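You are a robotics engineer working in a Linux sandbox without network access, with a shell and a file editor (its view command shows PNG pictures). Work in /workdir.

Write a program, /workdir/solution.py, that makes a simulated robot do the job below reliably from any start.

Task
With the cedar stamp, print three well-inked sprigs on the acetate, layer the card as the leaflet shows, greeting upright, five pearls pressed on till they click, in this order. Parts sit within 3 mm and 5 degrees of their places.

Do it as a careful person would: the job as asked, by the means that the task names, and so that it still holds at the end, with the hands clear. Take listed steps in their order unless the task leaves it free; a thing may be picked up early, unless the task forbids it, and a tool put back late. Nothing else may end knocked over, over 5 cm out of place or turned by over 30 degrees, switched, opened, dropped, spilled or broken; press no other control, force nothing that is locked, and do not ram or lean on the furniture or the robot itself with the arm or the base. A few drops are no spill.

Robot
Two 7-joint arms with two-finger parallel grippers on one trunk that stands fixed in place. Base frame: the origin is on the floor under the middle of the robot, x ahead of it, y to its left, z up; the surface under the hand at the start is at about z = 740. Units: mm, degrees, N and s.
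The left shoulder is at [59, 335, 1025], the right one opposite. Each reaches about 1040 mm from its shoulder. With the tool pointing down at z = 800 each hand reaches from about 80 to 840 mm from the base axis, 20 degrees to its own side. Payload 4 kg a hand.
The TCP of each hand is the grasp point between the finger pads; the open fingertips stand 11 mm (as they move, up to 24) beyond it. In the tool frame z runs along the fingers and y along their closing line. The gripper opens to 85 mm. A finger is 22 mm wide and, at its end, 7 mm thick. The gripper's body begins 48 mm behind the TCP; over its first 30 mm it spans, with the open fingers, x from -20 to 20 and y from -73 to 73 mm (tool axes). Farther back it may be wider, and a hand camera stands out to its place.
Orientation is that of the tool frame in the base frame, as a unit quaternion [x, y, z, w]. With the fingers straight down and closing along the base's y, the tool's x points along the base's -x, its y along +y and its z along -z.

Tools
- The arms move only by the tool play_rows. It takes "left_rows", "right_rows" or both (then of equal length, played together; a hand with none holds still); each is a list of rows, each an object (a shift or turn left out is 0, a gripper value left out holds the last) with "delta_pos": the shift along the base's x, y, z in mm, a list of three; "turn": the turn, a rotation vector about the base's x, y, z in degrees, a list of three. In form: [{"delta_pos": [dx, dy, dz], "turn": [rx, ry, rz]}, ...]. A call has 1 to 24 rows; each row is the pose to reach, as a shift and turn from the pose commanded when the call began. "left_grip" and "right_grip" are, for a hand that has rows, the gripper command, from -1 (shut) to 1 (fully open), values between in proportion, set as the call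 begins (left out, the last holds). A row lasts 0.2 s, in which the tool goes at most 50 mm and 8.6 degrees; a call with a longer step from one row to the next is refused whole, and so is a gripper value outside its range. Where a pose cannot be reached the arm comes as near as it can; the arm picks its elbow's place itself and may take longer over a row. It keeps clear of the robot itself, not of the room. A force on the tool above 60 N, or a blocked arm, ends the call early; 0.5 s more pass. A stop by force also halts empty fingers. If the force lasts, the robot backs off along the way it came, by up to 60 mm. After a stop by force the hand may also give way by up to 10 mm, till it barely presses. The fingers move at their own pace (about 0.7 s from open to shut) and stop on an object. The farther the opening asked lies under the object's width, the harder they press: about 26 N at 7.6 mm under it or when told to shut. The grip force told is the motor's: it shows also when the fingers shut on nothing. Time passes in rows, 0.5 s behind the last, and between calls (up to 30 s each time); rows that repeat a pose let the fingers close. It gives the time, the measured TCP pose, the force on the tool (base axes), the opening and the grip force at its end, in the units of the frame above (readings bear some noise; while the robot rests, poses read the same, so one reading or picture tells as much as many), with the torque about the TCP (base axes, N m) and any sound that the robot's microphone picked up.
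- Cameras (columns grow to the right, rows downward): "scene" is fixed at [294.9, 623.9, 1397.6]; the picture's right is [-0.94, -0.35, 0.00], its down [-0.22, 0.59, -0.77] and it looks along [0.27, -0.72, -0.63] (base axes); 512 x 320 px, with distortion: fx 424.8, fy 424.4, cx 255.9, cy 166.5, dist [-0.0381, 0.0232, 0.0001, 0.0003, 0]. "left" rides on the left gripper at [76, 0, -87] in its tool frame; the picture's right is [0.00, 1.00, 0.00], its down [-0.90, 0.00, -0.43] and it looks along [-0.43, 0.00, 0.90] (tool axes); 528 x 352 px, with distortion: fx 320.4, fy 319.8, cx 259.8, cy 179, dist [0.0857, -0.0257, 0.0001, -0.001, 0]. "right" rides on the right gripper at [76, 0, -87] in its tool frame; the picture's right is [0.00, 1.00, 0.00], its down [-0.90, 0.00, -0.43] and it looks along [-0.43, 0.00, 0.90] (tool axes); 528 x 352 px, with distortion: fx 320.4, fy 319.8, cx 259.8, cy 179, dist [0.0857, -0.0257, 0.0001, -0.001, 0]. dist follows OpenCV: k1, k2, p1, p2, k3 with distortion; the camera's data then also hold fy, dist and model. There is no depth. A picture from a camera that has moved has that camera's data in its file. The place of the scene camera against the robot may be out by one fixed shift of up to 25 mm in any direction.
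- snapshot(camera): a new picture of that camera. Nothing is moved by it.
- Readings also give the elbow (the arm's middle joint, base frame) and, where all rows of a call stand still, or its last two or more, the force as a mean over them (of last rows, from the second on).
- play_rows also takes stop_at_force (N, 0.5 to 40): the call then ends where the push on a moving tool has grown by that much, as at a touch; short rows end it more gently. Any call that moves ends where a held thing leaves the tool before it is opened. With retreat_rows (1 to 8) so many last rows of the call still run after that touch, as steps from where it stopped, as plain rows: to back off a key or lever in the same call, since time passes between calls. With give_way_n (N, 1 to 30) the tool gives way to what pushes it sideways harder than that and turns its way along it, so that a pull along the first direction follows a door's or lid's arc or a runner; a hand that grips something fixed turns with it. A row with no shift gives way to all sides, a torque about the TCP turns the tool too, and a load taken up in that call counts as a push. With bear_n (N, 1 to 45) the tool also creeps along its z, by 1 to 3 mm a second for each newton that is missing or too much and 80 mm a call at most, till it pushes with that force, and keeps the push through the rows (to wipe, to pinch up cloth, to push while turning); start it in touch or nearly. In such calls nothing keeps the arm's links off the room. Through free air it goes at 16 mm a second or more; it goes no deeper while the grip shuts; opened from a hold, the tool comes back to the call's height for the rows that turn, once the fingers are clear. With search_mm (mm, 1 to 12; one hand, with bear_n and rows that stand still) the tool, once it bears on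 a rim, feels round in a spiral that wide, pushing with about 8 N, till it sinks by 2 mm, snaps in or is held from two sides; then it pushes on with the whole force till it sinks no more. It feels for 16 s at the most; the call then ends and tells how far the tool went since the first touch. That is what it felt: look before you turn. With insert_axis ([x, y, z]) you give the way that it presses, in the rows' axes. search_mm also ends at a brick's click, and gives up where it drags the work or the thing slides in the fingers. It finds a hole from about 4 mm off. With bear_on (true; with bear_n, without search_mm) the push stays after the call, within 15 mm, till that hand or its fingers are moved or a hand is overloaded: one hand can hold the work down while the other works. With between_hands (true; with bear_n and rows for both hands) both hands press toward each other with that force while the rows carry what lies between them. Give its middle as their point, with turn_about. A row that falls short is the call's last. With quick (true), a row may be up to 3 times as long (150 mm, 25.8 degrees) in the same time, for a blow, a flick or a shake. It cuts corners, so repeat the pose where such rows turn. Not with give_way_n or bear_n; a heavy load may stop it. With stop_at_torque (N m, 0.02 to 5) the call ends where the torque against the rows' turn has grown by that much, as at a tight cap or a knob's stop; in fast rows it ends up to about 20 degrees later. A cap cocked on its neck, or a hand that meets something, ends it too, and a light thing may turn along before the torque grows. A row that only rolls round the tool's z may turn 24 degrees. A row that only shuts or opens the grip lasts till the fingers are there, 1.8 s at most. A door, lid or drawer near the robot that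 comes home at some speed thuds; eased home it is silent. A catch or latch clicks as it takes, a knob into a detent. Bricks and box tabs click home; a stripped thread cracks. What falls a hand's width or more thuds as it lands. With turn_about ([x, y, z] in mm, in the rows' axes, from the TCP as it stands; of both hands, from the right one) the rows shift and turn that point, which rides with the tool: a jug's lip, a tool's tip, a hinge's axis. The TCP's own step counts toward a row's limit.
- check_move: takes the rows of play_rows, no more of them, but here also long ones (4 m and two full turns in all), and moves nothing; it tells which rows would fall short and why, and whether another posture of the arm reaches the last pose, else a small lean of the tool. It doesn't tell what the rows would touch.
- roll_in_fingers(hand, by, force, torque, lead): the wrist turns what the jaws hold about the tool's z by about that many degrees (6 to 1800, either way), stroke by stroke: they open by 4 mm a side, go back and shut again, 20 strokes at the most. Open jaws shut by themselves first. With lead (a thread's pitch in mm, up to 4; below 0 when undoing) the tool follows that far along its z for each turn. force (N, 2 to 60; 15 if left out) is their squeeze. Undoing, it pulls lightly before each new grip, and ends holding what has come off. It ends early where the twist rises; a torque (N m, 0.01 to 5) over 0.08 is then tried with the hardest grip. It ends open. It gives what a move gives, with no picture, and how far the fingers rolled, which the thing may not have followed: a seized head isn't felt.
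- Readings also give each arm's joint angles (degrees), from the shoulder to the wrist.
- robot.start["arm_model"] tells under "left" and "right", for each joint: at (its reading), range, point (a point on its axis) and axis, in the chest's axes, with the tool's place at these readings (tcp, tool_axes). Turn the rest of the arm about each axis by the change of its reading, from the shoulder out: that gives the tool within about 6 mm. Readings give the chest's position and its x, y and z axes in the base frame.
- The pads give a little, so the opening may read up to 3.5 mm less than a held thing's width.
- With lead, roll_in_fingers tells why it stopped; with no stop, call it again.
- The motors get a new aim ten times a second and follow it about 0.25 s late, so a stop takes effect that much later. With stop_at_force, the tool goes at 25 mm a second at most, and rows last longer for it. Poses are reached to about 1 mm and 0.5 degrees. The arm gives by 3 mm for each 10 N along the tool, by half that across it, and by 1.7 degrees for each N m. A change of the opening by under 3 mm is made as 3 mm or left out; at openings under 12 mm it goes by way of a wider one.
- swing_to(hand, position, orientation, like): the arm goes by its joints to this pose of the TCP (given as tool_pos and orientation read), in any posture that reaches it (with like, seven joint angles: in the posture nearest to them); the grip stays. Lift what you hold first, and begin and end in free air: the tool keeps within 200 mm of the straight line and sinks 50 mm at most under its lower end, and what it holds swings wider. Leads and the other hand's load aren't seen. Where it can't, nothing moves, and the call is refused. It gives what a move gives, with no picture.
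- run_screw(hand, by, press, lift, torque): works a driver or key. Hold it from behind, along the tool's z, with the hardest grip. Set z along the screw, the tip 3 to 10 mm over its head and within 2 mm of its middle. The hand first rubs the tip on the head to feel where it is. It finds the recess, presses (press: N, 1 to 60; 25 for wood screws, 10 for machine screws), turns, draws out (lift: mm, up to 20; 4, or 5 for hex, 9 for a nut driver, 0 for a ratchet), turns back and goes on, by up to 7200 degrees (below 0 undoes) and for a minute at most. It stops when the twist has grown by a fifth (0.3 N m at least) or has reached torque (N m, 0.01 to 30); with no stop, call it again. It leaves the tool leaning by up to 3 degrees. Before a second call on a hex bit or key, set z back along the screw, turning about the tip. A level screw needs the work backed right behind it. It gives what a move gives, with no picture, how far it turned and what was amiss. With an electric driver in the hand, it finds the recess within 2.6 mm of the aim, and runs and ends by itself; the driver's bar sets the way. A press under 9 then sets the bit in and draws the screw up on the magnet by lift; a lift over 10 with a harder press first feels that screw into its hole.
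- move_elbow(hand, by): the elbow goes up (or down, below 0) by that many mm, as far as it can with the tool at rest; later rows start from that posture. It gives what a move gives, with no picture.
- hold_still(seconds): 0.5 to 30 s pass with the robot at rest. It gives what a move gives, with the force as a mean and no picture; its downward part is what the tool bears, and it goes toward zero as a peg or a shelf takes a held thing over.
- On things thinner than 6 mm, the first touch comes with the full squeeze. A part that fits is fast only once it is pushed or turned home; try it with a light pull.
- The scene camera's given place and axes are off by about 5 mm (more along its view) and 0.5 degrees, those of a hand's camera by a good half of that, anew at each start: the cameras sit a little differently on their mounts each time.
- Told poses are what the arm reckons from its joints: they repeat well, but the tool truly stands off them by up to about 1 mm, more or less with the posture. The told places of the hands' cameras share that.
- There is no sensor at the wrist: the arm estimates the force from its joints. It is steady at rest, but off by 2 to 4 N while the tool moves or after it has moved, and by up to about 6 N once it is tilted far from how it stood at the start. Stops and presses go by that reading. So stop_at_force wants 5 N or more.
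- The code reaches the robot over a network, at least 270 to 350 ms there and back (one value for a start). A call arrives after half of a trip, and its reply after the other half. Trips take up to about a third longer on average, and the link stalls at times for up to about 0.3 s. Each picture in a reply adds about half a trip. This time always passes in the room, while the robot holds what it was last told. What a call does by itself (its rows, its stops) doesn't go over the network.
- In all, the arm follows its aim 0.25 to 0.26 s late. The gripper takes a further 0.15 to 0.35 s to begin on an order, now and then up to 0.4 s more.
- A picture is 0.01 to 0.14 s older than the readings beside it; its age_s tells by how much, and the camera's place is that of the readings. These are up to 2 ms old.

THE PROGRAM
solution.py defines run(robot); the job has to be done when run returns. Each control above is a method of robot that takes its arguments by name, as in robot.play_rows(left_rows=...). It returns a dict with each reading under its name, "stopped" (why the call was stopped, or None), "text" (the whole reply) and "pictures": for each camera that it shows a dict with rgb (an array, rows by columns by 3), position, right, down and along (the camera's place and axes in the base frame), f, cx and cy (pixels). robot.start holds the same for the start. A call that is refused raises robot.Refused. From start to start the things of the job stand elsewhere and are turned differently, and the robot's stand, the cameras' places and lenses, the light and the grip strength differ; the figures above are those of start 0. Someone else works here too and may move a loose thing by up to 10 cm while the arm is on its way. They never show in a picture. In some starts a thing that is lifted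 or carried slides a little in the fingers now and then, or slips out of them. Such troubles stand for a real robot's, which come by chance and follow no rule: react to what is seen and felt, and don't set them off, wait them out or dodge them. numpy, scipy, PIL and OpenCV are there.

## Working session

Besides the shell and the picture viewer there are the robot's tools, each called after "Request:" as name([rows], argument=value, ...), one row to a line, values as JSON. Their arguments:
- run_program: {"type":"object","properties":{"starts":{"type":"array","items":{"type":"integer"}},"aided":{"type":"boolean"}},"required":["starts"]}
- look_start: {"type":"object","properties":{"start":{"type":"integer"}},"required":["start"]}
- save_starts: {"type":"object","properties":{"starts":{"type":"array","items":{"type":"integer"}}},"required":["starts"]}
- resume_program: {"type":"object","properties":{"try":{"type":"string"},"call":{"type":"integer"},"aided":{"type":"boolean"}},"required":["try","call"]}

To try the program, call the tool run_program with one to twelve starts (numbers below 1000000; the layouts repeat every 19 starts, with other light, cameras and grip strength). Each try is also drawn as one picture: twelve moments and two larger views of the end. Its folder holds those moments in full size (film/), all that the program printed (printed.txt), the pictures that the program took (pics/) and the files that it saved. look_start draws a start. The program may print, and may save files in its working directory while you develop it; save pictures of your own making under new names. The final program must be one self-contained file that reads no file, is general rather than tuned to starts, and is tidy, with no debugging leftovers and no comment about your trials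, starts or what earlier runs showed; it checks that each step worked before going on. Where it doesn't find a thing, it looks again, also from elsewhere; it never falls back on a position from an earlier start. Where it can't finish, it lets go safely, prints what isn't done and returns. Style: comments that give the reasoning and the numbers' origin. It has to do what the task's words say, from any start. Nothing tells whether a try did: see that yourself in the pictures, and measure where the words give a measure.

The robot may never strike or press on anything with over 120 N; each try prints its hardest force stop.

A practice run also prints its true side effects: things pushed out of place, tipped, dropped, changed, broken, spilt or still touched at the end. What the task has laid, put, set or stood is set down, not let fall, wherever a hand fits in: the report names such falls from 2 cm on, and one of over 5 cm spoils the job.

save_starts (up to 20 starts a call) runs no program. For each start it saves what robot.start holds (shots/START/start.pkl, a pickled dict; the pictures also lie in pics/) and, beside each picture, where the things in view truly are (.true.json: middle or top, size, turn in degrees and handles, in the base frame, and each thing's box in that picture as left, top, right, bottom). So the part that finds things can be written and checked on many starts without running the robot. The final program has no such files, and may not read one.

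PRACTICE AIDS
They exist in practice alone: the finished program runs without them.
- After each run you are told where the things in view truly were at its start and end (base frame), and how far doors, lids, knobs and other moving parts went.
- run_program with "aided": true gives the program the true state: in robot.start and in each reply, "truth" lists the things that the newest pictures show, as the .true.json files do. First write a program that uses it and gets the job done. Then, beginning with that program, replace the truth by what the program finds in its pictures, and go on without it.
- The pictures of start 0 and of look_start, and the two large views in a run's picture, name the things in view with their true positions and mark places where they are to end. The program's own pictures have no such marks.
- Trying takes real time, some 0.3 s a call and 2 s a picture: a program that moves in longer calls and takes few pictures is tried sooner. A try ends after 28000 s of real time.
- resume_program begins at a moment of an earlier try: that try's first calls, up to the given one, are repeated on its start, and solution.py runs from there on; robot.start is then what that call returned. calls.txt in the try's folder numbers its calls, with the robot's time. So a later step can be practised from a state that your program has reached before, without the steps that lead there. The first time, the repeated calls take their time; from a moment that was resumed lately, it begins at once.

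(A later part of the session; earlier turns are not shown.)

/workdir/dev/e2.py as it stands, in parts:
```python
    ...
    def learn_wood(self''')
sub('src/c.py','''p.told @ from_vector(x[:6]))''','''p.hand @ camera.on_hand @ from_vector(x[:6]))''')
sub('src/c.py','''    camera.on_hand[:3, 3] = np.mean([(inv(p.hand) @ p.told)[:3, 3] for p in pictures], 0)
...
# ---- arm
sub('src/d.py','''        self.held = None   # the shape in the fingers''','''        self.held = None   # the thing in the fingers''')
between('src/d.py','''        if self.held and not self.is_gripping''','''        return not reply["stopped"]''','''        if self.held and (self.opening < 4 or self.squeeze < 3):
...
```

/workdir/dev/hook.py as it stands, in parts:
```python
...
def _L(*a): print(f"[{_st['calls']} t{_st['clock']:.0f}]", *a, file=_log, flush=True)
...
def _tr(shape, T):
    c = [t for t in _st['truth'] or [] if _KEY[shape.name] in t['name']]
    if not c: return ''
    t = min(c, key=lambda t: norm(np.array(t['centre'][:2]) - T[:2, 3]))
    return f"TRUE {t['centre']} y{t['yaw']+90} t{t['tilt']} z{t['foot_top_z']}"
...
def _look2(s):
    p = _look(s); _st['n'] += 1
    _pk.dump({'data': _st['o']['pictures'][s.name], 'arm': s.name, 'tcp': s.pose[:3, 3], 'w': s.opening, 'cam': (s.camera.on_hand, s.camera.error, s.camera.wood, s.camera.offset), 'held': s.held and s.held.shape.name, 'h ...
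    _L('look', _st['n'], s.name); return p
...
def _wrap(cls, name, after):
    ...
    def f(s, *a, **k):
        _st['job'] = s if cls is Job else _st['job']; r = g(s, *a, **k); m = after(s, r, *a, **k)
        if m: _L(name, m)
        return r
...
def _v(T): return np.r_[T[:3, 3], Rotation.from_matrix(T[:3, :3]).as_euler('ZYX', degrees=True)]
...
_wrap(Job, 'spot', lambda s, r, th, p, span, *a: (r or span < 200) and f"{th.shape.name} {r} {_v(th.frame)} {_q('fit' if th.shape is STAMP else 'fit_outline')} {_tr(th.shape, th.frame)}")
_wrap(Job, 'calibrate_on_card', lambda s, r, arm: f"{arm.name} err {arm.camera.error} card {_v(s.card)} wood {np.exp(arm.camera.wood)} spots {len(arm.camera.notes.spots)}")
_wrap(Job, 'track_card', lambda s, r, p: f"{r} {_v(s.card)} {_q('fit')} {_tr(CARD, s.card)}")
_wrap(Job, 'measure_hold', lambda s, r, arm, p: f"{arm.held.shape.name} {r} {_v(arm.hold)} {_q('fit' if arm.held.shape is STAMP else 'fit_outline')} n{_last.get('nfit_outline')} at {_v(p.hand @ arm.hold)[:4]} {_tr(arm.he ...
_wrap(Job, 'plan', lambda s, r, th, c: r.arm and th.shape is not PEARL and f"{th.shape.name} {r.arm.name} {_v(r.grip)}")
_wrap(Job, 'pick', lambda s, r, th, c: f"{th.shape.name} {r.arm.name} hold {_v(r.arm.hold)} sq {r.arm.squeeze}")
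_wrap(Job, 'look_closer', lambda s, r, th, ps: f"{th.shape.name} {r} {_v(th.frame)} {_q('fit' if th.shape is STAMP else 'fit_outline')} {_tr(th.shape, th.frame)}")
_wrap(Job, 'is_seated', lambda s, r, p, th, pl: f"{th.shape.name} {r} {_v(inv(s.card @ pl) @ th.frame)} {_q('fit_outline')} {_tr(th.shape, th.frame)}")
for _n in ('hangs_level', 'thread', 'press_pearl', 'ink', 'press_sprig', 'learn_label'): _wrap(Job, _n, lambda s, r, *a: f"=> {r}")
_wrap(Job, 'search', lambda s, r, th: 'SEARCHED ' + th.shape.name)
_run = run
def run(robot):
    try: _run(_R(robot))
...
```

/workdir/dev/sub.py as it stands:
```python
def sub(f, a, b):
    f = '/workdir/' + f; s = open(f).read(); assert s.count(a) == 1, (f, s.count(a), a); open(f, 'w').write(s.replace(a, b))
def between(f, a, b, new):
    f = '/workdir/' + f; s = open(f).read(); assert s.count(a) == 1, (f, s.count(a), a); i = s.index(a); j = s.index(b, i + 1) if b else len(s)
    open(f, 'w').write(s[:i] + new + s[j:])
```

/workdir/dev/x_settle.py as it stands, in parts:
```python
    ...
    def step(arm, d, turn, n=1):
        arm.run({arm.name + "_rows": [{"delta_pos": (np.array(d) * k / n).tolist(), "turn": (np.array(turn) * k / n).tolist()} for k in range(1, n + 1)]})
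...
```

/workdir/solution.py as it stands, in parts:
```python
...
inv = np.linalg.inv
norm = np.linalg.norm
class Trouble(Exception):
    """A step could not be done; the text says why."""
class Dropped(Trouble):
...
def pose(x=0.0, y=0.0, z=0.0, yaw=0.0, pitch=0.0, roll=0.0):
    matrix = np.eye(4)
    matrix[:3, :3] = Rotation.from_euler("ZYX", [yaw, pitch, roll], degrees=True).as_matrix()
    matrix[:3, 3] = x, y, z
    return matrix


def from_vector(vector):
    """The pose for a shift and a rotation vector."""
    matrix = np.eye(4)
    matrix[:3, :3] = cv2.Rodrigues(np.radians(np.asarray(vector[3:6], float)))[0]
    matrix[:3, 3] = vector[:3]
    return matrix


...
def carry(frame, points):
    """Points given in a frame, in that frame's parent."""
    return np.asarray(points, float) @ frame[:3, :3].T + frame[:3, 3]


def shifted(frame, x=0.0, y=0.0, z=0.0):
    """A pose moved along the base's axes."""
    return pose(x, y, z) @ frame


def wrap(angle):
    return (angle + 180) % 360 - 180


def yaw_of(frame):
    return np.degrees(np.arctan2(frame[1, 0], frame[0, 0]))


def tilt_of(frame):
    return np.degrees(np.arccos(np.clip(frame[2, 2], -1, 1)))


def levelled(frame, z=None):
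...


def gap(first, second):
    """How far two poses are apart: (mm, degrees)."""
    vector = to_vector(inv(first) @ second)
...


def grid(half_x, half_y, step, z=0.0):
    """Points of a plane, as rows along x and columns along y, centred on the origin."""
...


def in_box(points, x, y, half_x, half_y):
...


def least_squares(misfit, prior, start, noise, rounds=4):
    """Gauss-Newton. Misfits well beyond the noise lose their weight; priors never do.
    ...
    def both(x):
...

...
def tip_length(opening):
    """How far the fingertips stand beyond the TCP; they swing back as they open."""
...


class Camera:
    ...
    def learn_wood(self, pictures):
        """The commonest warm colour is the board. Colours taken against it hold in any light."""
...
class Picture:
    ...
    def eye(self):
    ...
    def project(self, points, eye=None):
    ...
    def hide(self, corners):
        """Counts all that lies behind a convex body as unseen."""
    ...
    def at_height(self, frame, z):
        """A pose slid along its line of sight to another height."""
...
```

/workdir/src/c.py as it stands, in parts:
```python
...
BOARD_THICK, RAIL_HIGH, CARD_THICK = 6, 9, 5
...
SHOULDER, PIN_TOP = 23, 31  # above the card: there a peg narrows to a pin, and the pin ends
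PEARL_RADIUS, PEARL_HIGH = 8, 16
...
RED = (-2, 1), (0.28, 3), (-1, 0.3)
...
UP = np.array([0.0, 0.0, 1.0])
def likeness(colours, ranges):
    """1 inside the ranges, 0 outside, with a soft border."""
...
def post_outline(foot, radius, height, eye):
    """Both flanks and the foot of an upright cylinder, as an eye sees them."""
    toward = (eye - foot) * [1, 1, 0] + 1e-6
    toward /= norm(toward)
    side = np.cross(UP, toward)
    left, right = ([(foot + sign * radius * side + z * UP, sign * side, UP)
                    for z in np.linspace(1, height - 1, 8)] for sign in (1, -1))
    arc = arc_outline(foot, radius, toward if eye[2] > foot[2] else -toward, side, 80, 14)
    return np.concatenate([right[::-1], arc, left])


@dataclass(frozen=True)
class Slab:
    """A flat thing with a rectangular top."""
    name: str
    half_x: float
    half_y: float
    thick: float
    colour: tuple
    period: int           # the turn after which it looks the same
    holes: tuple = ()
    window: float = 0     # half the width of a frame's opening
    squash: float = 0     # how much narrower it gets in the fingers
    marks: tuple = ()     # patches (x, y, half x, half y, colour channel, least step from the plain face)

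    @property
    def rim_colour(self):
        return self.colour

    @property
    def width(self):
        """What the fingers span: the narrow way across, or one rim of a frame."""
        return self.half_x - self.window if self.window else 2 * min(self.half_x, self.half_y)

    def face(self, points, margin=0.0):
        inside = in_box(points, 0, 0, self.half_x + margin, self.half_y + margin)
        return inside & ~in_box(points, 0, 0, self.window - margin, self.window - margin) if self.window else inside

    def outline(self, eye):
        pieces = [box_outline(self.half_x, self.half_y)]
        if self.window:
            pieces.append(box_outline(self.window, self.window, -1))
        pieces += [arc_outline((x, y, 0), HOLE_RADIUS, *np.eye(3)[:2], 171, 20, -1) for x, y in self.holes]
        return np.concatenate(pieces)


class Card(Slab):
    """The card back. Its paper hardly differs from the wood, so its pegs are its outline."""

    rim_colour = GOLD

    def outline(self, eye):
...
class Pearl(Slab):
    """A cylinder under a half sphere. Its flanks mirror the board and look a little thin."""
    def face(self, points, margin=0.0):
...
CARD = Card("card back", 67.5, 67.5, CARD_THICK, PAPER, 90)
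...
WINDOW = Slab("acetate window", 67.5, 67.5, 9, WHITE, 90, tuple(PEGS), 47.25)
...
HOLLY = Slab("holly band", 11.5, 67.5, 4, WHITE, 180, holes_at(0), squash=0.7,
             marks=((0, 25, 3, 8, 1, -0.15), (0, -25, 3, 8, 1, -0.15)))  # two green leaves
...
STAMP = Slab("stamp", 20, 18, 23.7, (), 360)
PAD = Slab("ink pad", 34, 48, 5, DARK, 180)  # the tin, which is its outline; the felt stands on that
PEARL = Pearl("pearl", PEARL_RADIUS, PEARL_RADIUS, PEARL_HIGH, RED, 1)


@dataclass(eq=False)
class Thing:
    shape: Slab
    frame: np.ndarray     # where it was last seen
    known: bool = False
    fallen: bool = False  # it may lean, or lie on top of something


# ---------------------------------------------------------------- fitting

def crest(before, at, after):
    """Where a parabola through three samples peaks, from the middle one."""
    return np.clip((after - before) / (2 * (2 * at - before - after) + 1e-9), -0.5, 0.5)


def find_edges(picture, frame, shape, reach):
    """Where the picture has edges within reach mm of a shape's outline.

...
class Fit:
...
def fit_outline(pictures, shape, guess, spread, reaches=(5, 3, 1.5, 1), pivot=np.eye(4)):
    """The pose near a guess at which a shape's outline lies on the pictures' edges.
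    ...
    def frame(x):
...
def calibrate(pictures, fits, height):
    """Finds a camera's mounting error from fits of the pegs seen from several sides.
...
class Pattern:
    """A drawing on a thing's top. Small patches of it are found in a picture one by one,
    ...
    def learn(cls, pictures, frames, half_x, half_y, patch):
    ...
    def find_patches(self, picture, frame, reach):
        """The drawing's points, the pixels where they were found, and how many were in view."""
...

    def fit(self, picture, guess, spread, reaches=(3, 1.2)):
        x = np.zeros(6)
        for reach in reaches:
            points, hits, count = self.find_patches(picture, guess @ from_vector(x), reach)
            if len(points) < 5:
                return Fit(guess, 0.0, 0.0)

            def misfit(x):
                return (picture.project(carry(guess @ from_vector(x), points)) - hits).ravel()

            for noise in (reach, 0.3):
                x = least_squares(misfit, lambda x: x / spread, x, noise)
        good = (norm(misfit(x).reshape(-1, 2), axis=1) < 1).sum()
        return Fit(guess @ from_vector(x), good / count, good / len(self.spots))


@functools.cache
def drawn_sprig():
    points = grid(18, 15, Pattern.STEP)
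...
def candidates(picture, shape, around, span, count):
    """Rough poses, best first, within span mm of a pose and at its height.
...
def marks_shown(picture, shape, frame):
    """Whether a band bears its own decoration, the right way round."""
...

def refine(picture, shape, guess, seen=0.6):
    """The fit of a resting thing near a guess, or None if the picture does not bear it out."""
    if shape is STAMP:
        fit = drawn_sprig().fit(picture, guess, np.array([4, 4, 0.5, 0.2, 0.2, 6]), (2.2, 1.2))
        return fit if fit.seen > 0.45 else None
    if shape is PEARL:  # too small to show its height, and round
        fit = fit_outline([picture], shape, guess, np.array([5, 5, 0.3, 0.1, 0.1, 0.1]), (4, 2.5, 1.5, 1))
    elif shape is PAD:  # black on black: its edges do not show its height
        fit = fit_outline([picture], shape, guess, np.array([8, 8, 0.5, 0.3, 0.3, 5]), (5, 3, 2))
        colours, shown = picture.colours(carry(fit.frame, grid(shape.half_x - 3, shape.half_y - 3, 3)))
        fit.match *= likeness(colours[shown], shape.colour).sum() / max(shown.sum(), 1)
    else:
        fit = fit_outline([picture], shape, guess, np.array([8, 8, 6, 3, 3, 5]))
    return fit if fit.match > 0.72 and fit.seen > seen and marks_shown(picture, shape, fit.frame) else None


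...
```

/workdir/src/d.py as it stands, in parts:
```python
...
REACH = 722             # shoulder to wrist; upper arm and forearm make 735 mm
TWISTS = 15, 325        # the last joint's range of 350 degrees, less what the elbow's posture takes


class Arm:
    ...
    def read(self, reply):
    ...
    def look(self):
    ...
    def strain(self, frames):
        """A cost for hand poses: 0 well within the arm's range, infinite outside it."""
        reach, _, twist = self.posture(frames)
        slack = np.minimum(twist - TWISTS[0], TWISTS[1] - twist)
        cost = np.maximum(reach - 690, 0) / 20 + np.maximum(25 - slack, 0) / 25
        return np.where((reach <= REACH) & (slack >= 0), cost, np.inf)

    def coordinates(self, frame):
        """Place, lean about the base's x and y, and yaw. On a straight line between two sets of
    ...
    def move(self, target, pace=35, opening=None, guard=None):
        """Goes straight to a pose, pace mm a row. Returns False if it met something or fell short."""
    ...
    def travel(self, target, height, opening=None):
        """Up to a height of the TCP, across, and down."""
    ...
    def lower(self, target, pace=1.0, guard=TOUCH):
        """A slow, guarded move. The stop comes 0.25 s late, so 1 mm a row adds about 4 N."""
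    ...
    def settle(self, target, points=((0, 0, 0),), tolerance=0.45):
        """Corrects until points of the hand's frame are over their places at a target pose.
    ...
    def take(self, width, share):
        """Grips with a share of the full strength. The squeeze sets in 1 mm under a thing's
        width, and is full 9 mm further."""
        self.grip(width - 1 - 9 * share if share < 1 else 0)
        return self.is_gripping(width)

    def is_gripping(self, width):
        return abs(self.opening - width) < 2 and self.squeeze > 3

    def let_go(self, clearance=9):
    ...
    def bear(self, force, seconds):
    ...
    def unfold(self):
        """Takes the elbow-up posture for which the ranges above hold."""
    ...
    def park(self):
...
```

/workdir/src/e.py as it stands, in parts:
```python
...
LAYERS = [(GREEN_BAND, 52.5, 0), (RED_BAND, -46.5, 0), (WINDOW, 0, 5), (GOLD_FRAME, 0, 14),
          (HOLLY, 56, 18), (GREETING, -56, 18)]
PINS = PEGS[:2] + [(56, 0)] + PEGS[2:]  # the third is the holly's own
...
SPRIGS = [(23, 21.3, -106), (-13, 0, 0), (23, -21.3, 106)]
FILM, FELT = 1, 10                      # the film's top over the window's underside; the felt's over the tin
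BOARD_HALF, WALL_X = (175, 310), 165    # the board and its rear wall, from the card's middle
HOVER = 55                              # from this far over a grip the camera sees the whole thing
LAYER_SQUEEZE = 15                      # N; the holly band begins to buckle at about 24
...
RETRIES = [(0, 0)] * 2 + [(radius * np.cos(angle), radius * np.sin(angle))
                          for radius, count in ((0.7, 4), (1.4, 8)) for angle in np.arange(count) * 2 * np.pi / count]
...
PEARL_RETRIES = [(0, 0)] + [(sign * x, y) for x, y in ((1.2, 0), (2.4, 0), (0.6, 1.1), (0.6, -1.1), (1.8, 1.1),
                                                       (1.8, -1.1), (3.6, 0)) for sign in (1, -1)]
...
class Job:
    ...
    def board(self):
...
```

View /workdir/pics/o.png

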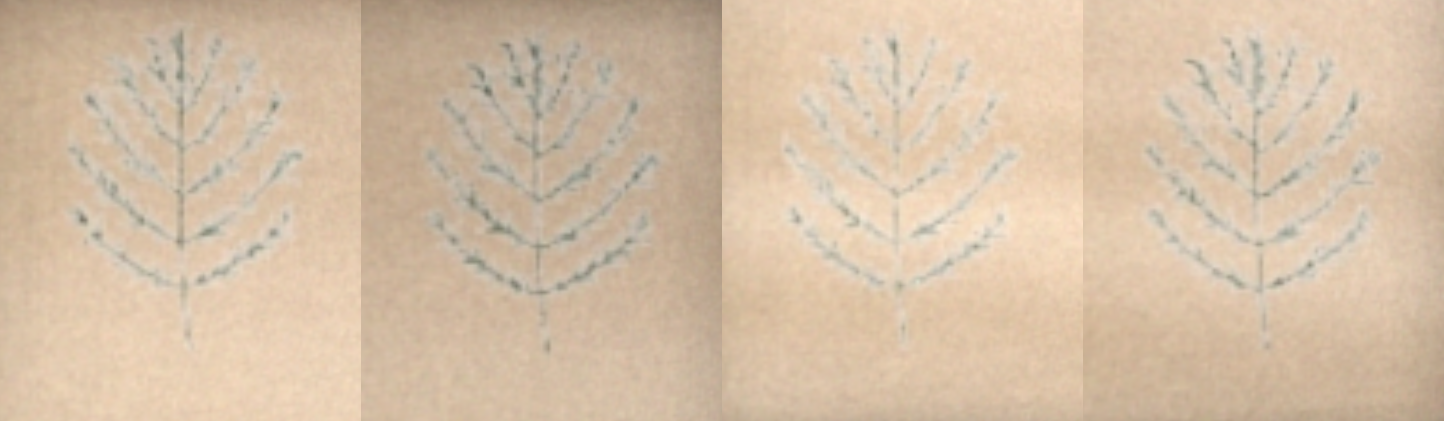

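```bash
cd /workdir/dev; cat > e3.py <<'E'
from sub import *
sub('src/c.py','''    return np.concatenate([right[::-1], arc, left])''','''    arc[:, 1] -= UP
    return np.concatenate([right[::-1], arc, left])''')
sub('src/c.py','''PEARL = Pearl("pearl", PEARL_RADIUS, PEARL_RADIUS, PEARL_HIGH, RED, 1)
''','''PEARL = Pearl("pearl", PEARL_RADIUS, PEARL_RADIUS, PEARL_HIGH, RED, 1)
# A toppled pearl, dome towards -x, in a level frame on top of the middle of its flank.
ON_ITS_SIDE = pose(-3, 0, -PEARL_RADIUS, pitch=-90) @ pose(z=PEARL_RADIUS)
''')
sub('src/c.py','''    fallen: bool = False  # it may lean, or lie on top of something
''','''    fallen: bool = False  # it may lean, or lie on top of something
    home: np.ndarray = None  # where it was first taken from

    @property
    def toppled(self):
        return tilt_of(self.frame) > 60

    @property
    def footing(self):
        """Its pose, but for a toppled pearl the level frame on its flank."""
        return self.frame @ inv(ON_ITS_SIDE) if self.toppled else self.frame
''')
between('src/c.py','''    def fit(self, picture, guess''','''@functools.cache
def drawn_sprig''','''    def fit(self, pictures, guess, spread, reaches=(3, 1.2)):
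        def misfit(x):
            return np.concatenate([(picture.project(carry(guess @ from_vector(x), points)) - hits).ravel()
                                   for picture, (points, hits, _) in zip(pictures, found)])

        x = np.zeros(6)
        for reach in reaches:
            found = [self.find_patches(picture, guess @ from_vector(x), reach) for picture in pictures]
            if sum(len(points) for points, _, _ in found) < 5:
                return Fit(guess, 0.0, 0.0)
            for noise in (reach, 0.3):
                x = least_squares(misfit, lambda x: x / spread, x, noise)
        good = (norm(misfit(x).reshape(-1, 2), axis=1) < 1).sum()
        return Fit(guess @ from_vector(x), good / sum(count for _, _, count in found), good / len(pictures) / len(self.spots))


''')
between('src/c.py','def refine(',None,'''def colour_share(picture, shape, points):
    colours, shown = picture.colours(points)
    return likeness(colours[shown], shape.colour).sum() / max(shown.sum(), 1)


def refine(pictures, shape, guess, seen=0.6, fallen=False):
    """The fit of a resting thing near a guess, or None if the pictures do not bear it out."""
    picture, least = pictures[-1], 0.72
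    if shape is STAMP:
        spread = [4, 4, 5, 8, 8, 6] if fallen else [4, 4, 0.5, 0.2, 0.2, 6]
        fit = drawn_sprig().fit(pictures, guess, spread, (2.2, 1.2))
        return fit if fit.seen > 0.45 else None
    if shape is PEARL and tilt_of(guess) > 60:
        # It may as well be wedged at any angle, so little more is asked than a red lump of its size.
        fit, least = fit_outline(pictures, shape, guess, [5, 5, 3, 0.1, 0.1, 20], (4, 2.5, 1.5, 1), inv(ON_ITS_SIDE)), 0.3
        if colour_share(picture, shape, carry(fit.frame @ inv(ON_ITS_SIDE), grid(4, 5, 1, -PEARL_RADIUS))) < 0.6:
            return None
    elif shape is PEARL:  # too small to show its height, and round
        fit = fit_outline(pictures, shape, guess, [5, 5, 2 if fallen else 0.3, 0.1, 0.1, 0.1], (4, 2.5, 1.5, 1))
    elif shape is PAD:  # black on black: its edges do not show its height
        fit = fit_outline(pictures, shape, guess, [8, 8, 0.5, 0.3, 0.3, 5], (5, 3, 2))
        fit.match *= colour_share(picture, shape, carry(fit.frame, grid(shape.half_x - 3, shape.half_y - 3, 3)))
    else:
        fit = fit_outline(pictures, shape, guess, [8, 8, 10, 8, 8, 5] if fallen else [8, 8, 6, 3, 3, 5])
    return fit if fit.match > least and fit.seen > seen and marks_shown(picture, shape, fit.frame) else None


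def guesses(picture, shape, rough, floor, fallen):
    """Yields the poses in which a thing may lie at a place in a picture, the likeliest first."""
    if shape is PEARL:  # the place is that of its middle
        upright = shifted(picture.at_height(rough, floor + PEARL_RADIUS), z=PEARL_RADIUS)
        yield upright
        for yaw in range(0, 360, 30) if fallen else ():
            yield upright @ pose(yaw=yaw) @ pose(2) @ ON_ITS_SIDE
        return
    turns = (0, 180) if shape.period == 360 and shape.holes else (0,)
    leans = [(0, 0), (0, 14), (0, -14), (14, 0), (-14, 0)] if fallen else [(0, 0)]
    for (pitch, roll), lift, turn in itertools.product(leans, (0, 12, 24) if fallen else (0,), turns):
        top = floor + lift + shape.thick + (RAIL_HIGH / 2 if shape.holes else 0)
        yield picture.at_height(rough, top) @ pose(0, 0, 0, turn, pitch, roll)


def recognise(picture, thing, span, floor, seen=0.6):
    """Yields the fits of a thing within span mm of its last pose, best first.

    floor(x, y) is the height of what lies under a place. Of the turns that look alike,
    a fit has the one nearest to the last pose's.
    """
    shape = thing.shape
    height = floor(*thing.frame[:2, 3]) + (PEARL_RADIUS if shape is PEARL else shape.thick + 3)
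    for _, rough in candidates(picture, shape, levelled(thing.frame, height), span, 8):
        fits = []
        for guess in guesses(picture, shape, rough, floor(*rough[:2, 3]), thing.fallen):
            fits += filter(None, [refine([picture], shape, guess, seen, thing.fallen)])
            if fits and fits[-1].match > 0.95 and shape is not PEARL:
                break
        if fits:
            fit = max(fits, key=lambda fit: fit.match)
            if tilt_of(fit.frame) < 60:
                turns = round(wrap(yaw_of(thing.footing) - yaw_of(fit.frame)) / shape.period)
                fit.frame = fit.frame @ pose(yaw=turns * shape.period)
            yield fit
''')
sub('src/d.py','''        return np.where((reach <= REACH) & (slack >= 0), cost, np.inf)''','''        lean = np.degrees(np.arcsin(-frames[..., 2, 0]))
        return np.where((reach <= REACH) & (slack >= 0) & (LEANS[0] <= lean) & (lean <= LEANS[1]), cost, np.inf)''')
sub('src/d.py','''what the elbow's posture takes
''','''what the elbow's posture takes
LEANS = -30, 55         # about the closing line; further, the camera or the wrist nears the table
''')
sub('src/d.py','''        return self.is_gripping(width)

    def is_gripping(self, width):
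        return abs(self.opening - width) < 2 and self.squeeze > 3
''','''        return -2 < self.opening - width < 4 and self.squeeze > 3
''')
E
python e3.py; cd ..; python - <<'E'
import re
s=open('/workdir/src/e.py').read()
i=s.index('@dataclass\nclass Plan')
open('/workdir/src/e.py','w').write(s[:i]+'''@dataclass
class Plan:
    cost: float
    arm: Arm = None
    grip: np.ndarray = None   # the hand's pose in the thing's frame
    goals: list = None        # the poses that the thing is to be taken to


def grips_on(shape):
    """Yields (x, y, yaw, cost) for the ways to take a shape from above."""
    if shape is PEARL:
        for yaw in range(0, 360, 15):
            yield 0, 0, yaw, 0
    elif shape is STAMP:
        for yaw in (0, 180):
            yield 0, 0, yaw, 0
    else:  # across a band, or across one of a frame's four rims; at the middle it hangs level
        middle = (shape.half_x + shape.window) / 2 if shape.window else 0
        for rim, along, yaw in itertools.product(range(4 if shape.window else 1), (0, -9, 9, -18, 18), (-90, 90)):
            x, y, _ = carry(pose(yaw=90 * rim), (middle, along, 0))
            yield x, y, yaw + 90 * rim, abs(along) / 15 + rim % 2 / 2


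@functools.cache
def leaning_grips(shape, toppled):
    """All hand poses on a shape, and their costs.

    The far row is out of reach with the fingers straight down, so the hand may lean. A lean
    about the closing line keeps the pads upright; any other is a last resort.
    """
    # The tips over the underside: clear of the window's rim when printing, of the top bands
    # under a pearl, and of the film. Other layers are covered over their whole edge.
    lift = 0.5 if toppled else {STAMP: 12, PEARL: 2, WINDOW: 2.3}.get(shape)
    rolls = (0,) if shape in (PEARL, STAMP) else (0, -5, 5, -10, 10)
    grips, costs = [], []
    for (x, y, yaw, cost), lean, roll in itertools.product(grips_on(shape), range(-24, 25, 4), rolls):
        corner = 9 * abs(np.sin(np.radians(lean))) + shape.width / 2 * abs(np.sin(np.radians(roll)))
        z = (lift + corner if lift else -0.5) - shape.thick
        grip = pose(x, y, z, yaw, lean, roll) @ pose(z=tip_length(shape.width))
        if not toppled or yaw % 180 == 0:  # a toppled pearl is taken by its flanks
            grips.append(inv(ON_ITS_SIDE) @ grip if toppled else grip)
            costs.append(cost + abs(lean) / 12 + (lean / 14) ** 2 + abs(roll) / 1.5)
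    return np.array(grips), np.array(costs)


def any_turn(frame, after=np.eye(4)):
    """Choices of goals for a pearl, whose turn does not matter."""
    return [[frame @ pose(yaw=yaw) @ after] for yaw in range(0, 360, 15)]


class Job:
    def __init__(self, robot):
        self.arms = [Arm(robot, "left"), Arm(robot, "right")]
        self.card = Thing(CARD, pose(620, 0, 740 + BOARD_THICK + CARD_THICK))  # only where to look first
        self.board = shifted(self.card.frame, z=-CARD_THICK)  # its top, under the card's nest
        self.things = [self.card]
        self.strength = None  # the hardest squeeze, known from the first grip on the stamp
        self.snags = []       # where fingertips have come down on something
        self.label = None     # the picture on the held stamp
        self.first_hold = None
        self.to_do = ["the sprigs"] + [f"the {shape.name}" for shape, *_ in LAYERS] + ["the pearls"]

    def run(self):
        self.get_bearings()
        self.print_sprigs()
        self.done()
        for layer in LAYERS:
            self.lay(*layer)
            self.done()
        self.set_pearls()
        self.done()

    def done(self):
        print("done:", self.to_do.pop(0))

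    # ---- looking

    def over_board(self, height):
        return self.board[2, 3] + height

    def ground(self, x, y):
        """The height of the board or the table."""
        return self.over_board(0 if in_box(carry(inv(self.board), (x, y, 0)), 0, 0, *BOARD_HALF) else -BOARD_THICK)

    def floor(self, thing, x, y):
        """The height of what a thing would lie on at a place."""
        heights = [self.ground(x, y)]
        for other in self.things:
            if thing.fallen and other.known and other is not thing and other.shape is not PEARL:
                top = other.frame[2, 3]
                local = carry(inv(other.frame), (x, y, top))
                if other.shape.face(local):
                    heights.append(top + FELT * (other.shape is PAD))
                elif other.shape is WINDOW and in_box(local, 0, 0, WINDOW.window, WINDOW.window):
                    heights.append(top - WINDOW.thick + FILM)
        return max(heights)

    def thing(self, shape):
        return next(thing for thing in self.things if thing.shape is shape)

    def pearls(self):
        return [thing for thing in self.things if thing.shape is PEARL]

    def take_over(self, arm):
        """One arm works at a time; the other waits at its side."""
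        for other in self.arms:
            if other is not arm:
                other.park()

    def view_from(self, arm, station):
        self.take_over(arm)
        arm.travel(station, self.over_board(100), 85)
        return arm.look()

    def get_bearings(self):
        for arm in self.arms:
            arm.unfold()
        views = []
        for arm in self.arms:  # two pictures of each half of the table
            pair = [self.view_from(arm, pose(620, arm.side * 200, 980, arm.side * 90)),
                    self.view_from(arm, pose(640, arm.side * 150, 980, 180, 10))]
            arm.camera.learn_wood(pair)
            views += pair
        if not any(self.spot(self.card, picture, 300) for picture in views[::-1]):
            self.search(self.card)
        for arm in self.arms[::-1]:
            self.calibrate_on_card(arm)
        for shape in [STAMP, PAD] + [layer[0] for layer in LAYERS] + [PEARL] * len(PINS):
            thing = Thing(shape, self.board)
            any(self.spot(thing, picture, 550) for picture in views)
            self.things.append(thing)

    def calibrate_on_card(self, arm):
        """The cameras sit up to 6 mm off their told places. Four views of the pegs give that
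        error, a touch gives the card's height, and the pictures give its printed notes."""
        for height in (100, 115):
            pictures, fits = [], []
            self.board = levelled(self.card.frame, self.over_board(0))
            for yaw in (270, 180, 90, 30):
                picture = self.view_from(arm, self.board @ pose(z=CARD_THICK + height, yaw=arm.side * yaw) @ pose(8))
                for fit in itertools.islice(recognise(picture, self.card, 30, self.ground), 1):
                    pictures.append(picture)
                    fits.append(fit)
            if len(fits) < 3:
                self.search(self.card)
                continue
            over = levelled(fits[-1].frame) @ pose(z=tip_length(0), yaw=arm.side * 90)
            arm.move(shifted(over, z=45), opening=0)
            arm.move(shifted(over, z=11))
            if arm.lower(shifted(over, z=-11)):
                raise Trouble("the card is not where it was seen")
            top = arm.pose[2, 3] - tip_length(0)
            arm.rise(70, 25)
            card = calibrate(pictures, fits, top)
            if card.match > 0.75:
                self.card.frame, self.board = card.frame, shifted(card.frame, z=-CARD_THICK)
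                frames = [fit_outline([picture], CARD, card.frame, [1, 1, 1, 0.1, 0.1, 1], (2, 1.5, 1)).frame
                          for picture in pictures]
                arm.camera.notes = Pattern.learn(pictures, frames, 58, 62, 11)
                return
        raise Trouble(f"the {arm.name} camera cannot make out the card's pegs")

    def spot(self, thing, picture, span, seen=0.6):
        """Updates a thing's pose from a picture; False if the picture does not show it."""
        unmoved = thing.known and not thing.toppled and refine([picture], thing.shape, thing.frame, seen, thing.fallen)
        fits = [unmoved] if unmoved else recognise(picture, thing, span, functools.partial(self.floor, thing), seen)
        if thing.shape is PEARL:  # the nearest that is not in line with one of the others
            others = [other.frame for other in self.pearls() if other.known and other is not thing]
            fits = sorted((fit for fit in fits
                           if all(gap(picture.at_height(fit.frame, other[2, 3]), other)[0] > 14 for other in others)),
                          key=lambda fit: gap(fit.frame, thing.frame)[0])
        for fit in fits:
            thing.frame, thing.known = fit.frame, True
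            return True
        return False

    def look_closer(self, thing, pictures):
        """One picture leaves a thing's height unsure by 4 mm; two from different heights tell it."""
        if thing.shape.holes:
            fit = fit_outline(pictures, thing.shape, thing.frame, [4, 4, 5, 4, 4, 2], (3, 1.5, 1, 1))
            fit = fit if fit.match > 0.65 else None
        else:
            fit = refine(pictures if thing.fallen else pictures[-1:], thing.shape, thing.frame, 0.2, thing.fallen)
        thing.known = bool(fit)
        if fit:
            thing.frame = levelled(fit.frame) if tilt_of(fit.frame) < 1.5 else fit.frame
        return thing.known

    def search(self, thing):
        """Looks along the table, first near where a thing was last, then from the other side."""
        thing.known = False
        x, middle, z = self.board[:3, 3] + (0, 0, 180)
        for turn in (90, 270):
            for y in sorted(middle + np.arange(-440, 441, 110), key=lambda y: abs(y - thing.frame[1, 3])):
                arm = self.arms[int(y < 0)]
                station = pose(x, y, z, arm.side * turn)
                if np.isfinite(arm.strain(station)) and self.spot(thing, self.view_from(arm, station), 650):
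                    return
        raise Trouble(f"the {thing.shape.name} is nowhere to be seen")

    def track_card(self, picture):
        """The card has 1 mm of play in its nest, so its notes are read anew before each step."""
        fit = picture.camera.notes.fit([picture], levelled(self.card.frame), [2, 2, 1, 0.1, 0.1, 1])
        if fit.seen > 0.06:
            self.card.frame = fit.frame
        return fit.seen > 0.06

    def measure_hold(self, arm, picture):
        """Updates the held thing's pose in the hand; False if it cannot be made out."""
        shape, fits = arm.held.shape, []
        # The pads leave it free to slide along x and z and to turn about y.
        middle = pose(z=3 - tip_length(arm.opening))
        for x, z, pitch in itertools.product((0, -6, 6), (0, -5), (0, -7, 7, -15, 15)):
            guess = picture.hand @ middle @ pose(x, 0, z, 0, pitch) @ inv(middle) @ arm.hold
            if shape is STAMP:
                fit = self.label.fit([picture], guess, [3, 1, 3, 1, 3, 2])
            elif shape is PEARL:
                fit = fit_outline([picture], shape, guess, [2, 2, 0.7, 0.3, 0.3, 0.1], (3, 1.5, 1))
            else:  # one picture tells its height worse than the two before the grip did
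                fit = fit_outline([picture], replace(shape, half_x=shape.half_x - shape.squash / 2), guess,
                                  [4, 3, 0.3, 2, 3, 3], (4, 2, 1, 1), inv(arm.hold) @ middle)
            if fit.seen > 0.2 and fit.match > 0.6:  # a slide has to be borne out clearly
                fits.append((fit.match - 0.15 * bool(x or z or pitch), fit.frame))
                if fits[-1][0] > 0.7:
                    break
        if fits:
            arm.hold = inv(picture.hand) @ max(fits, key=lambda scored: scored[0])[1]
        return bool(fits)

    # ---- taking and putting down

    def plan(self, thing, choices):
        """The best arm and grip for a thing. Each choice is a list of poses to take it to."""
        grips, costs = leaning_grips(thing.shape, thing.toppled)
        resting = thing.frame if tilt_of(thing.frame) > 4 else levelled(thing.frame)
        costs = costs + self.crowding(thing, resting @ grips)
        best = Plan(np.inf)
        for arm in self.arms:
            taking = costs + arm.strain(shifted(resting @ grips, z=HOVER))
            for goals in choices:
                total = taking + sum(arm.strain(shifted(goal @ grips, z=25)) for goal in goals)
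                if thing.shape is PEARL and not thing.toppled:  # with the camera over the card, to read its notes
                    eyes = goals[0] @ grips @ arm.camera.on_hand
                    total = total + norm(eyes[:, :2, 3] - self.card.frame[:2, 3], axis=1) / 60
                if total.min() < best.cost:
                    best = Plan(total.min(), arm, grips[total.argmin()], goals)
        return best

    def crowding(self, thing, hands):
        """A cost for hand poses whose open fingers would come down on something else."""
        width = thing.shape.width
        tips = [(x, side * (width / 2 + y), -tip_length(width), 1) for x in (-11, 0, 11) for side in (-1, 1) for y in (3, 10, 18)]
        points = np.einsum("nij,kj->nki", hands, tips)[..., :3]
        blocked = carry(inv(self.board), points)[..., 0] > WALL_X
        for other in self.things:
            if other.known and other is not thing:
                local = carry(inv(other.footing), points)
                blocked |= other.shape.face(local, 2) & (local[..., 2] < (FELT if other.shape is PAD else 0))
        snagged = sum((norm(points - snag, axis=2) < 6).any(1) for snag in self.snags)
        return 4 * blocked.any(1) + 10 * blocked.mean(1) + 3 * snagged

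    def over_ground(self, hand, width):
        """A hand pose, raised if need be to keep the fingertips off the board or table."""
        corners = carry(hand, list(itertools.product((-9, 9), (-width / 2, width / 2), [-tip_length(width)])))
        return shifted(hand, z=max(0, *(self.ground(x, y) + 0.5 - z for x, y, z in corners)))

    def pick(self, thing, aims):
        """Takes a thing and lifts it a little. Returns the plan that it went by.

        aims() gives lists of choices for the thing as it lies; the first within reach is taken.
        """
        shape = thing.shape
        for _ in range(8):
            if not thing.known:
                self.search(thing)
            plan = next((plan for choices in aims() if (plan := self.plan(thing, choices)).arm), None)
            if not plan:
                raise Trouble(f"the {shape.name} lies out of reach")
            arm, expected = plan.arm, thing.frame
            self.take_over(arm)
            arm.travel(shifted(expected @ plan.grip, z=HOVER), self.over_board(80), shape.width + 12)
            pictures = [arm.look()]
            thing.known = self.spot(thing, pictures[0], 130, 0.45)
            if not thing.known or (np.array(gap(expected, thing.frame)) > (10, 25 if thing.toppled else 10)).any():
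                continue
            arm.move(shifted(thing.frame @ plan.grip, z=min(shape.thick + 12, 20)), 15)
            if self.look_closer(thing, pictures + [arm.look()]) and self.close_on(arm, thing, plan.grip):
                arm.rise(12, 4)
                return plan
            arm.rise(HOVER)
        raise Trouble(f"the {shape.name} could not be gripped")

    def close_on(self, arm, thing, grip):
        shape = thing.shape
        target = self.over_ground(thing.frame @ grip, shape.width)
        arm.settle(shifted(target, z=min(shape.thick + 6, 18)), tolerance=0.8)
        arm.lower(target, 1.5)
        if arm.pose[2, 3] - target[2, 3] < 2:  # a tip may stand on a rail, but not on the thing
            if arm.take(shape.width, LAYER_SQUEEZE / self.strength if shape.holes else 1):
                arm.held, arm.hold = thing, inv(arm.pose) @ thing.frame
                thing.home = thing.frame if thing.home is None else thing.home
                self.strength = self.strength or arm.squeeze
                return True
            arm.grip(shape.width + 12)
        self.snags += [carry(target, (0, side * (shape.width / 2 + 10), -tip_length(shape.width))) for side in (-1, 1)]
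        return False

    def bring(self, arm, frame, clearance):
        """Carries the held thing to a pose, with its underside that far over the board."""
        target = frame @ inv(arm.hold)
        arm.travel(target, target[2, 3] + self.over_board(clearance) + arm.held.shape.thick - frame[2, 3])

    def put_down(self, arm, frame):
        """Feels for the floor from 14 mm up, as the thing may have slid down in the fingers."""
        shape = arm.held.shape
        self.bring(arm, shifted(frame, z=14), 26 if shape is STAMP else 48)
        arm.lower(shifted(frame @ inv(arm.hold), z=-9))
        arm.let_go(12)
        arm.rise(HOVER)

    def give_up(self):
        for arm in self.arms:
            if arm.held:
                arm.lower(shifted(arm.pose, z=-70), 2)
                arm.let_go()
                arm.rise(HOVER)

    # ---- printing

    def print_sprigs(self):
        stamp, window, pad = self.thing(STAMP), self.thing(WINDOW), self.thing(PAD)
        left = [pose(x, y, FILM + STAMP.thick - WINDOW.thick, yaw) for x, y, yaw in SPRIGS]

        def aims():
            home = [stamp.frame if stamp.home is None else stamp.home]
            sprigs = [] if stamp.fallen else [window.frame @ place for place in left]
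            return [[home + sprigs], [home + sprigs[:1]]]

        for _ in range(10):
            for thing in (window, pad):
                if not thing.known:
                    self.search(thing)
            try:
                arm = self.pick(stamp, aims).arm
                # After a fall it may sit askew in the fingers, so it is first put back.
                if not stamp.fallen and self.learn_label(arm):
                    while left and self.ink(arm, pad) and self.press_sprig(arm, window, left[0]):
                        left.pop(0)
                self.put_down(arm, stamp.home)
                stamp.frame, stamp.fallen = stamp.home, False
                if not left:
                    return
            except Dropped as trouble:
                print(trouble)
        raise Trouble("the stamp could not be brought to print")

    def learn_label(self, arm):
        """Measures the stamp in the hand, and keeps its top's picture to notice any sliding."""
        picture = arm.look()
        fit = refine([picture], STAMP, picture.hand @ arm.hold)
        if fit:
            arm.hold = self.first_hold = inv(picture.hand) @ fit.frame
            self.label = Pattern.learn([picture], [fit.frame], 18, 14, 9)
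        return bool(fit)

    def aim_stamp(self, arm, thing, place):
        """Brings the stamp to 16 mm over a pose on a thing, looking there for both. Returns the
        hand's pose at contact, or None if the thing is gone or the stamp has slid too far."""
        for _ in range(3):
            expected = thing.frame
            if not np.isfinite(arm.strain(expected @ place @ inv(arm.hold))):
                return None
            self.bring(arm, shifted(expected @ place, z=16), 26)
            picture = arm.look()
            if not self.measure_hold(arm, picture) or max(gap(self.first_hold, arm.hold)) > 3.5:
                return None
            picture.hide(carry(picture.hand @ arm.hold, list(itertools.product((-21, 21), (-19, 19), (0, -STAMP.thick)))))
            thing.known = self.spot(thing, picture, 130, 0.3)
            if not thing.known:
                return None
            if max(gap(expected, thing.frame)) < 8:
                return thing.frame @ place @ inv(arm.hold)
        return None

    def ink(self, arm, pad):
        """Ink builds up dab by dab; four at 14 N fill the die without blotting it."""
        top = FELT + STAMP.thick
        turns = [pose(z=top, yaw=yaw) for yaw in (0, 90, 180, 270)]
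        place = min(turns, key=lambda place: arm.strain(pad.frame @ place @ inv(arm.hold))
                    + abs(arm.coordinates(pad.frame @ place @ inv(arm.hold))[5] - arm.coordinates(arm.pose)[5]) / 180)
        contact = self.aim_stamp(arm, pad, place)
        if contact is None:
            return False
        for along in (-9, -3, 3, 9):
            dab = shifted(contact, *(along * pad.frame[:3, 1]))
            arm.move(shifted(dab, z=5))
            if arm.lower(shifted(dab, z=-9)) or arm.pose[2, 3] - dab[2, 3] > 4:
                pad.known = False
                return False
            arm.bear(min(14, 0.6 * self.strength), 1.6)
            arm.rise(10, 7)
        return True

    def press_sprig(self, arm, window, place):
        """One print: 16 N for 4 s is firm, yet under the 22 N that slide the stamp in the fingers."""
        for inward in (0, 0.08):
            contact = self.aim_stamp(arm, window, shifted(place, *(-inward * place[:2, 3])))
            if contact is None:
                return False
            arm.settle(shifted(contact, z=11), tolerance=0.6)
            if arm.lower(shifted(contact, z=-9)):
                break
            if arm.pose[2, 3] - contact[2, 3] < 2:  # on the rim, the block would stand 3 mm higher
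                arm.bear(min(16, 0.65 * self.strength), 4.8)
                arm.rise(22, 4)
                return True
        window.known = False
        return False

    # ---- layers

    def lay(self, shape, x, level):
        thing, place = self.thing(shape), pose(x, 0, level + shape.thick)
        for _ in range(8):
            try:
                arm = self.pick(thing, lambda: [[[self.card.frame @ place]]]).arm
                origin = thing.frame
                if not self.thread(arm, x, level):
                    self.put_down(arm, origin)
                    continue
            except Dropped as trouble:
                print(trouble)
                continue
            arm.let_go()
            if self.is_seated(arm, thing, place):
                return
            thing.fallen = True
        raise Trouble(f"the {shape.name} does not go down on its pegs")

    def thread(self, arm, x, level):
        """Lowers the held layer over its pegs. A hole that is more than its play off catches on
        the peg's shoulder; the layer is then lifted, measured again and tried a little aside."""
        shape = arm.held.shape

        def at(z, aside=(0, 0)):
            return self.card.frame @ pose(x + aside[0], aside[1], z + shape.thick)

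        def height():
            return (inv(self.card.frame) @ arm.pose @ arm.hold)[2, 3] - shape.thick

        self.bring(arm, at(PIN_TOP + 6), CARD_THICK + PIN_TOP + 8)
        for aside in RETRIES:
            picture = arm.look()
            if not (self.measure_hold(arm, picture) and self.track_card(picture)):
                return False
            to_hand, holes = inv(arm.hold), carry(arm.hold, [(*hole, 0) for hole in shape.holes])
            arm.settle(at(PIN_TOP + 4, aside) @ to_hand, holes, 1)
            if arm.lower(at(SHOULDER + 2.5, aside) @ to_hand):
                arm.settle(at(SHOULDER + 2.5, aside) @ to_hand, holes)
                arm.lower(at(SHOULDER - 4, aside) @ to_hand, 0.8)
                if height() < SHOULDER - 2 and self.hangs_level(arm):
                    arm.lower(shifted(arm.pose, z=level - 2 - height()))
                    if height() < level + 3.5:  # a fingertip may land first
                        return True
            arm.rise(PIN_TOP + 6 - height(), 3)
        return False

    def hangs_level(self, arm):
        """A layer that catches at one end tips in the fingers before the arm feels it."""
        self.measure_hold(arm, arm.look())
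        return np.ptp(carry(arm.pose @ arm.hold, [(*hole, 0) for hole in arm.held.shape.holes])[:, 2]) < 2.8

    def is_seated(self, arm, thing, place):
        """Looks twice on the way up. The task allows 3 mm; no corner may be off by more than 2.5."""
        pictures = []
        for _ in range(2):
            arm.rise(HOVER / 2)
            pictures.append(arm.look())
        self.track_card(pictures[-1])
        goal = thing.frame = self.card.frame @ place
        corners = list(itertools.product((-thing.shape.half_x, thing.shape.half_x), (-56, 56), [0]))
        return self.look_closer(thing, pictures) and abs(carry(thing.frame, corners) - carry(goal, corners)).max() < 2.5

    # ---- pearls

    def set_pearls(self):
        pearls, missing = self.pearls(), 0
        holly = inv(self.card.frame) @ self.thing(HOLLY).frame
        # The pin that is hardest to reach comes first, and gets the handiest pearl.
        for x, y in sorted(PINS, key=lambda pin: (-pin[0], pin[1])):
            place = pose(*((x, y) if y else holly[:2, 3]), SHOULDER + PEARL_HIGH)
            pearl = min(pearls, key=lambda thing: (not thing.known, self.plan(thing, any_turn(self.card.frame @ place)).cost))
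            pearls.remove(pearl)
            try:
                self.set_pearl(pearl, place)
            except Trouble as trouble:
                print(trouble)
                self.give_up()
                missing += 1
        if missing:
            raise Trouble(f"{missing} of the pearls are not on")

    def set_pearl(self, pearl, place):
        spare = self.thing(WINDOW).home  # the board is flat and free there
        spare = levelled(spare, self.ground(*spare[:2, 3]) + PEARL_HIGH)

        def aims():
            if not pearl.toppled:
                return [any_turn(self.card.frame @ place), any_turn(spare)]
            # Let go within 30 degrees of upright, it rights itself. Else it is laid handier first.
            return [any_turn(spare, pose(pitch=-tilt)) for tilt in (15, 30)] + [any_turn(spare, ON_ITS_SIDE)]

        for _ in range(10):
            try:
                plan = self.pick(pearl, aims)
                arm, goal = plan.arm, plan.goals[0]
                if gap(goal, spare)[0] > 20:
                    origin = pearl.frame
                    if self.press_pearl(arm, place @ pose(yaw=yaw_of(goal) - yaw_of(self.card.frame))):
                        arm.let_go()
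                        arm.rise(HOVER)
                        pearl.frame = self.card.frame @ place
                        return
                    goal = origin
                self.put_down(arm, goal)
                pearl.known, pearl.fallen = False, True
            except Dropped as trouble:
                print(trouble)
        raise Trouble("a pearl does not click onto its pin")

    def press_pearl(self, arm, place):
        """A pearl slides freely over its pin and clicks at 6 to 10 N. Off centre it stands on
        the pin's tip, 8 mm higher; it is then tried a little aside."""
        rise = PIN_TOP - SHOULDER

        def hand_at(height, aside=(0, 0)):
            hand = self.card.frame @ pose(z=height) @ place @ inv(arm.hold)
            return shifted(hand, *carry(pose(yaw=yaw_of(hand)), (*aside, 0)))

        self.bring(arm, self.card.frame @ pose(z=rise + 12) @ place, 48)
        for aside in PEARL_RETRIES:
            if abs(arm.opening - PEARL.width) > 1.2:  # it has slid down to its dome, or sits askew
                return False
            picture = arm.look()
            self.measure_hold(arm, picture)
            self.track_card(picture)
            arm.settle(hand_at(rise + 6, aside), [arm.hold[:3, 3]])
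            arm.heard = ""
            arm.lower(hand_at(-2, aside), 0.8)
            height = arm.pose[2, 3] - hand_at(0)[2, 3]
            for force in (13, 19, 26) if height < rise - 2.5 else ():
                arm.lower(shifted(arm.pose, z=-force * 0.8), force / 22, force)
                if "snap" in arm.heard or "click" in arm.heard:
                    return True
            arm.rise(hand_at(rise + 8)[2, 3] - arm.pose[2, 3], 4)
            if height > rise + 2.5:  # it hangs lower in the fingers than it was thought to
                return False
        return False


def run(robot):
    job = Job(robot)
    try:
        job.run()
    except (Trouble, robot.Refused) as trouble:
        print(f"{trouble}; not done: {', '.join(job.to_do)}")
        job.give_up()
    for arm in job.arms:
        arm.park()
''')
h=open('/workdir/dev/hook.py').read()
h=h.replace("_st['job'].card}","_st['job'].card.frame, 'things': [(t.shape.name, t.frame, t.known, t.fallen) for t in _st['job'].things]}").replace("_v(s.card)","_v(s.card.frame)").replace("_tr(CARD, s.card)","_tr(CARD, s.card.frame)").replace("inv(s.card @ pl)","inv(s.card.frame @ pl)")
h=h.replace("r.arm and th.shape is not PEARL and","r.arm and (th.shape is not PEARL or th.toppled) and")
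h=h.replace("_st['job'] = s if cls is Job else _st['job']; ","")
h=h.replace("_run = run\n","""_init = Job.__init__
def _init2(s, r): _st['job'] = s; _init(s, r)
Job.__init__ = _init2
_DROP = {}; _dropped = {}; _rng = np.random.default_rng()
_play = Arm.play
def _play2(s, frames, opening=None, guard=None):
    if s.held and not guard and opening is None and s.held.shape.name in _DROP and gap(s.pose, frames[-1])[0] > 8:
        p, most = _DROP[s.held.shape.name]
        hit = np.nonzero(_rng.random(len(frames)) < p)[0]
        if len(hit) and _dropped.get(id(s.held), 0) < most:
            _dropped[id(s.held)] = _dropped.get(id(s.held), 0) + 1; k = int(hit[0]); t = s.held
            if k > 1: _play(s, frames[:k - 1])
            try: _play(s, frames[max(k - 1, 0):k + 2], s.opening + 5); _play(s, [s.pose])
            finally: _L('FORCED DROP', t.shape.name, _v(s.pose @ s.hold))
    return _play(s, frames, opening, guard)
Arm.play = _play2
_run = run
""")
open('/workdir/dev/hook.py','w').write(h)
E
cat > dev/x_drop.py <<'E'
_DROP.update({'stamp': (0.04, 2), 'green band': (0.2, 1), 'red band': (0.2, 1), 'acetate window': (0.2, 1), 'gold frame': (0.2, 1), 'holly band': (0.25, 1), 'greeting band': (0.25, 1), 'pearl': (0.12, 1)})
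E
./build.sh dev; cat dev/x_drop.py >> solution.py
```

```text
1533 solution.py
```

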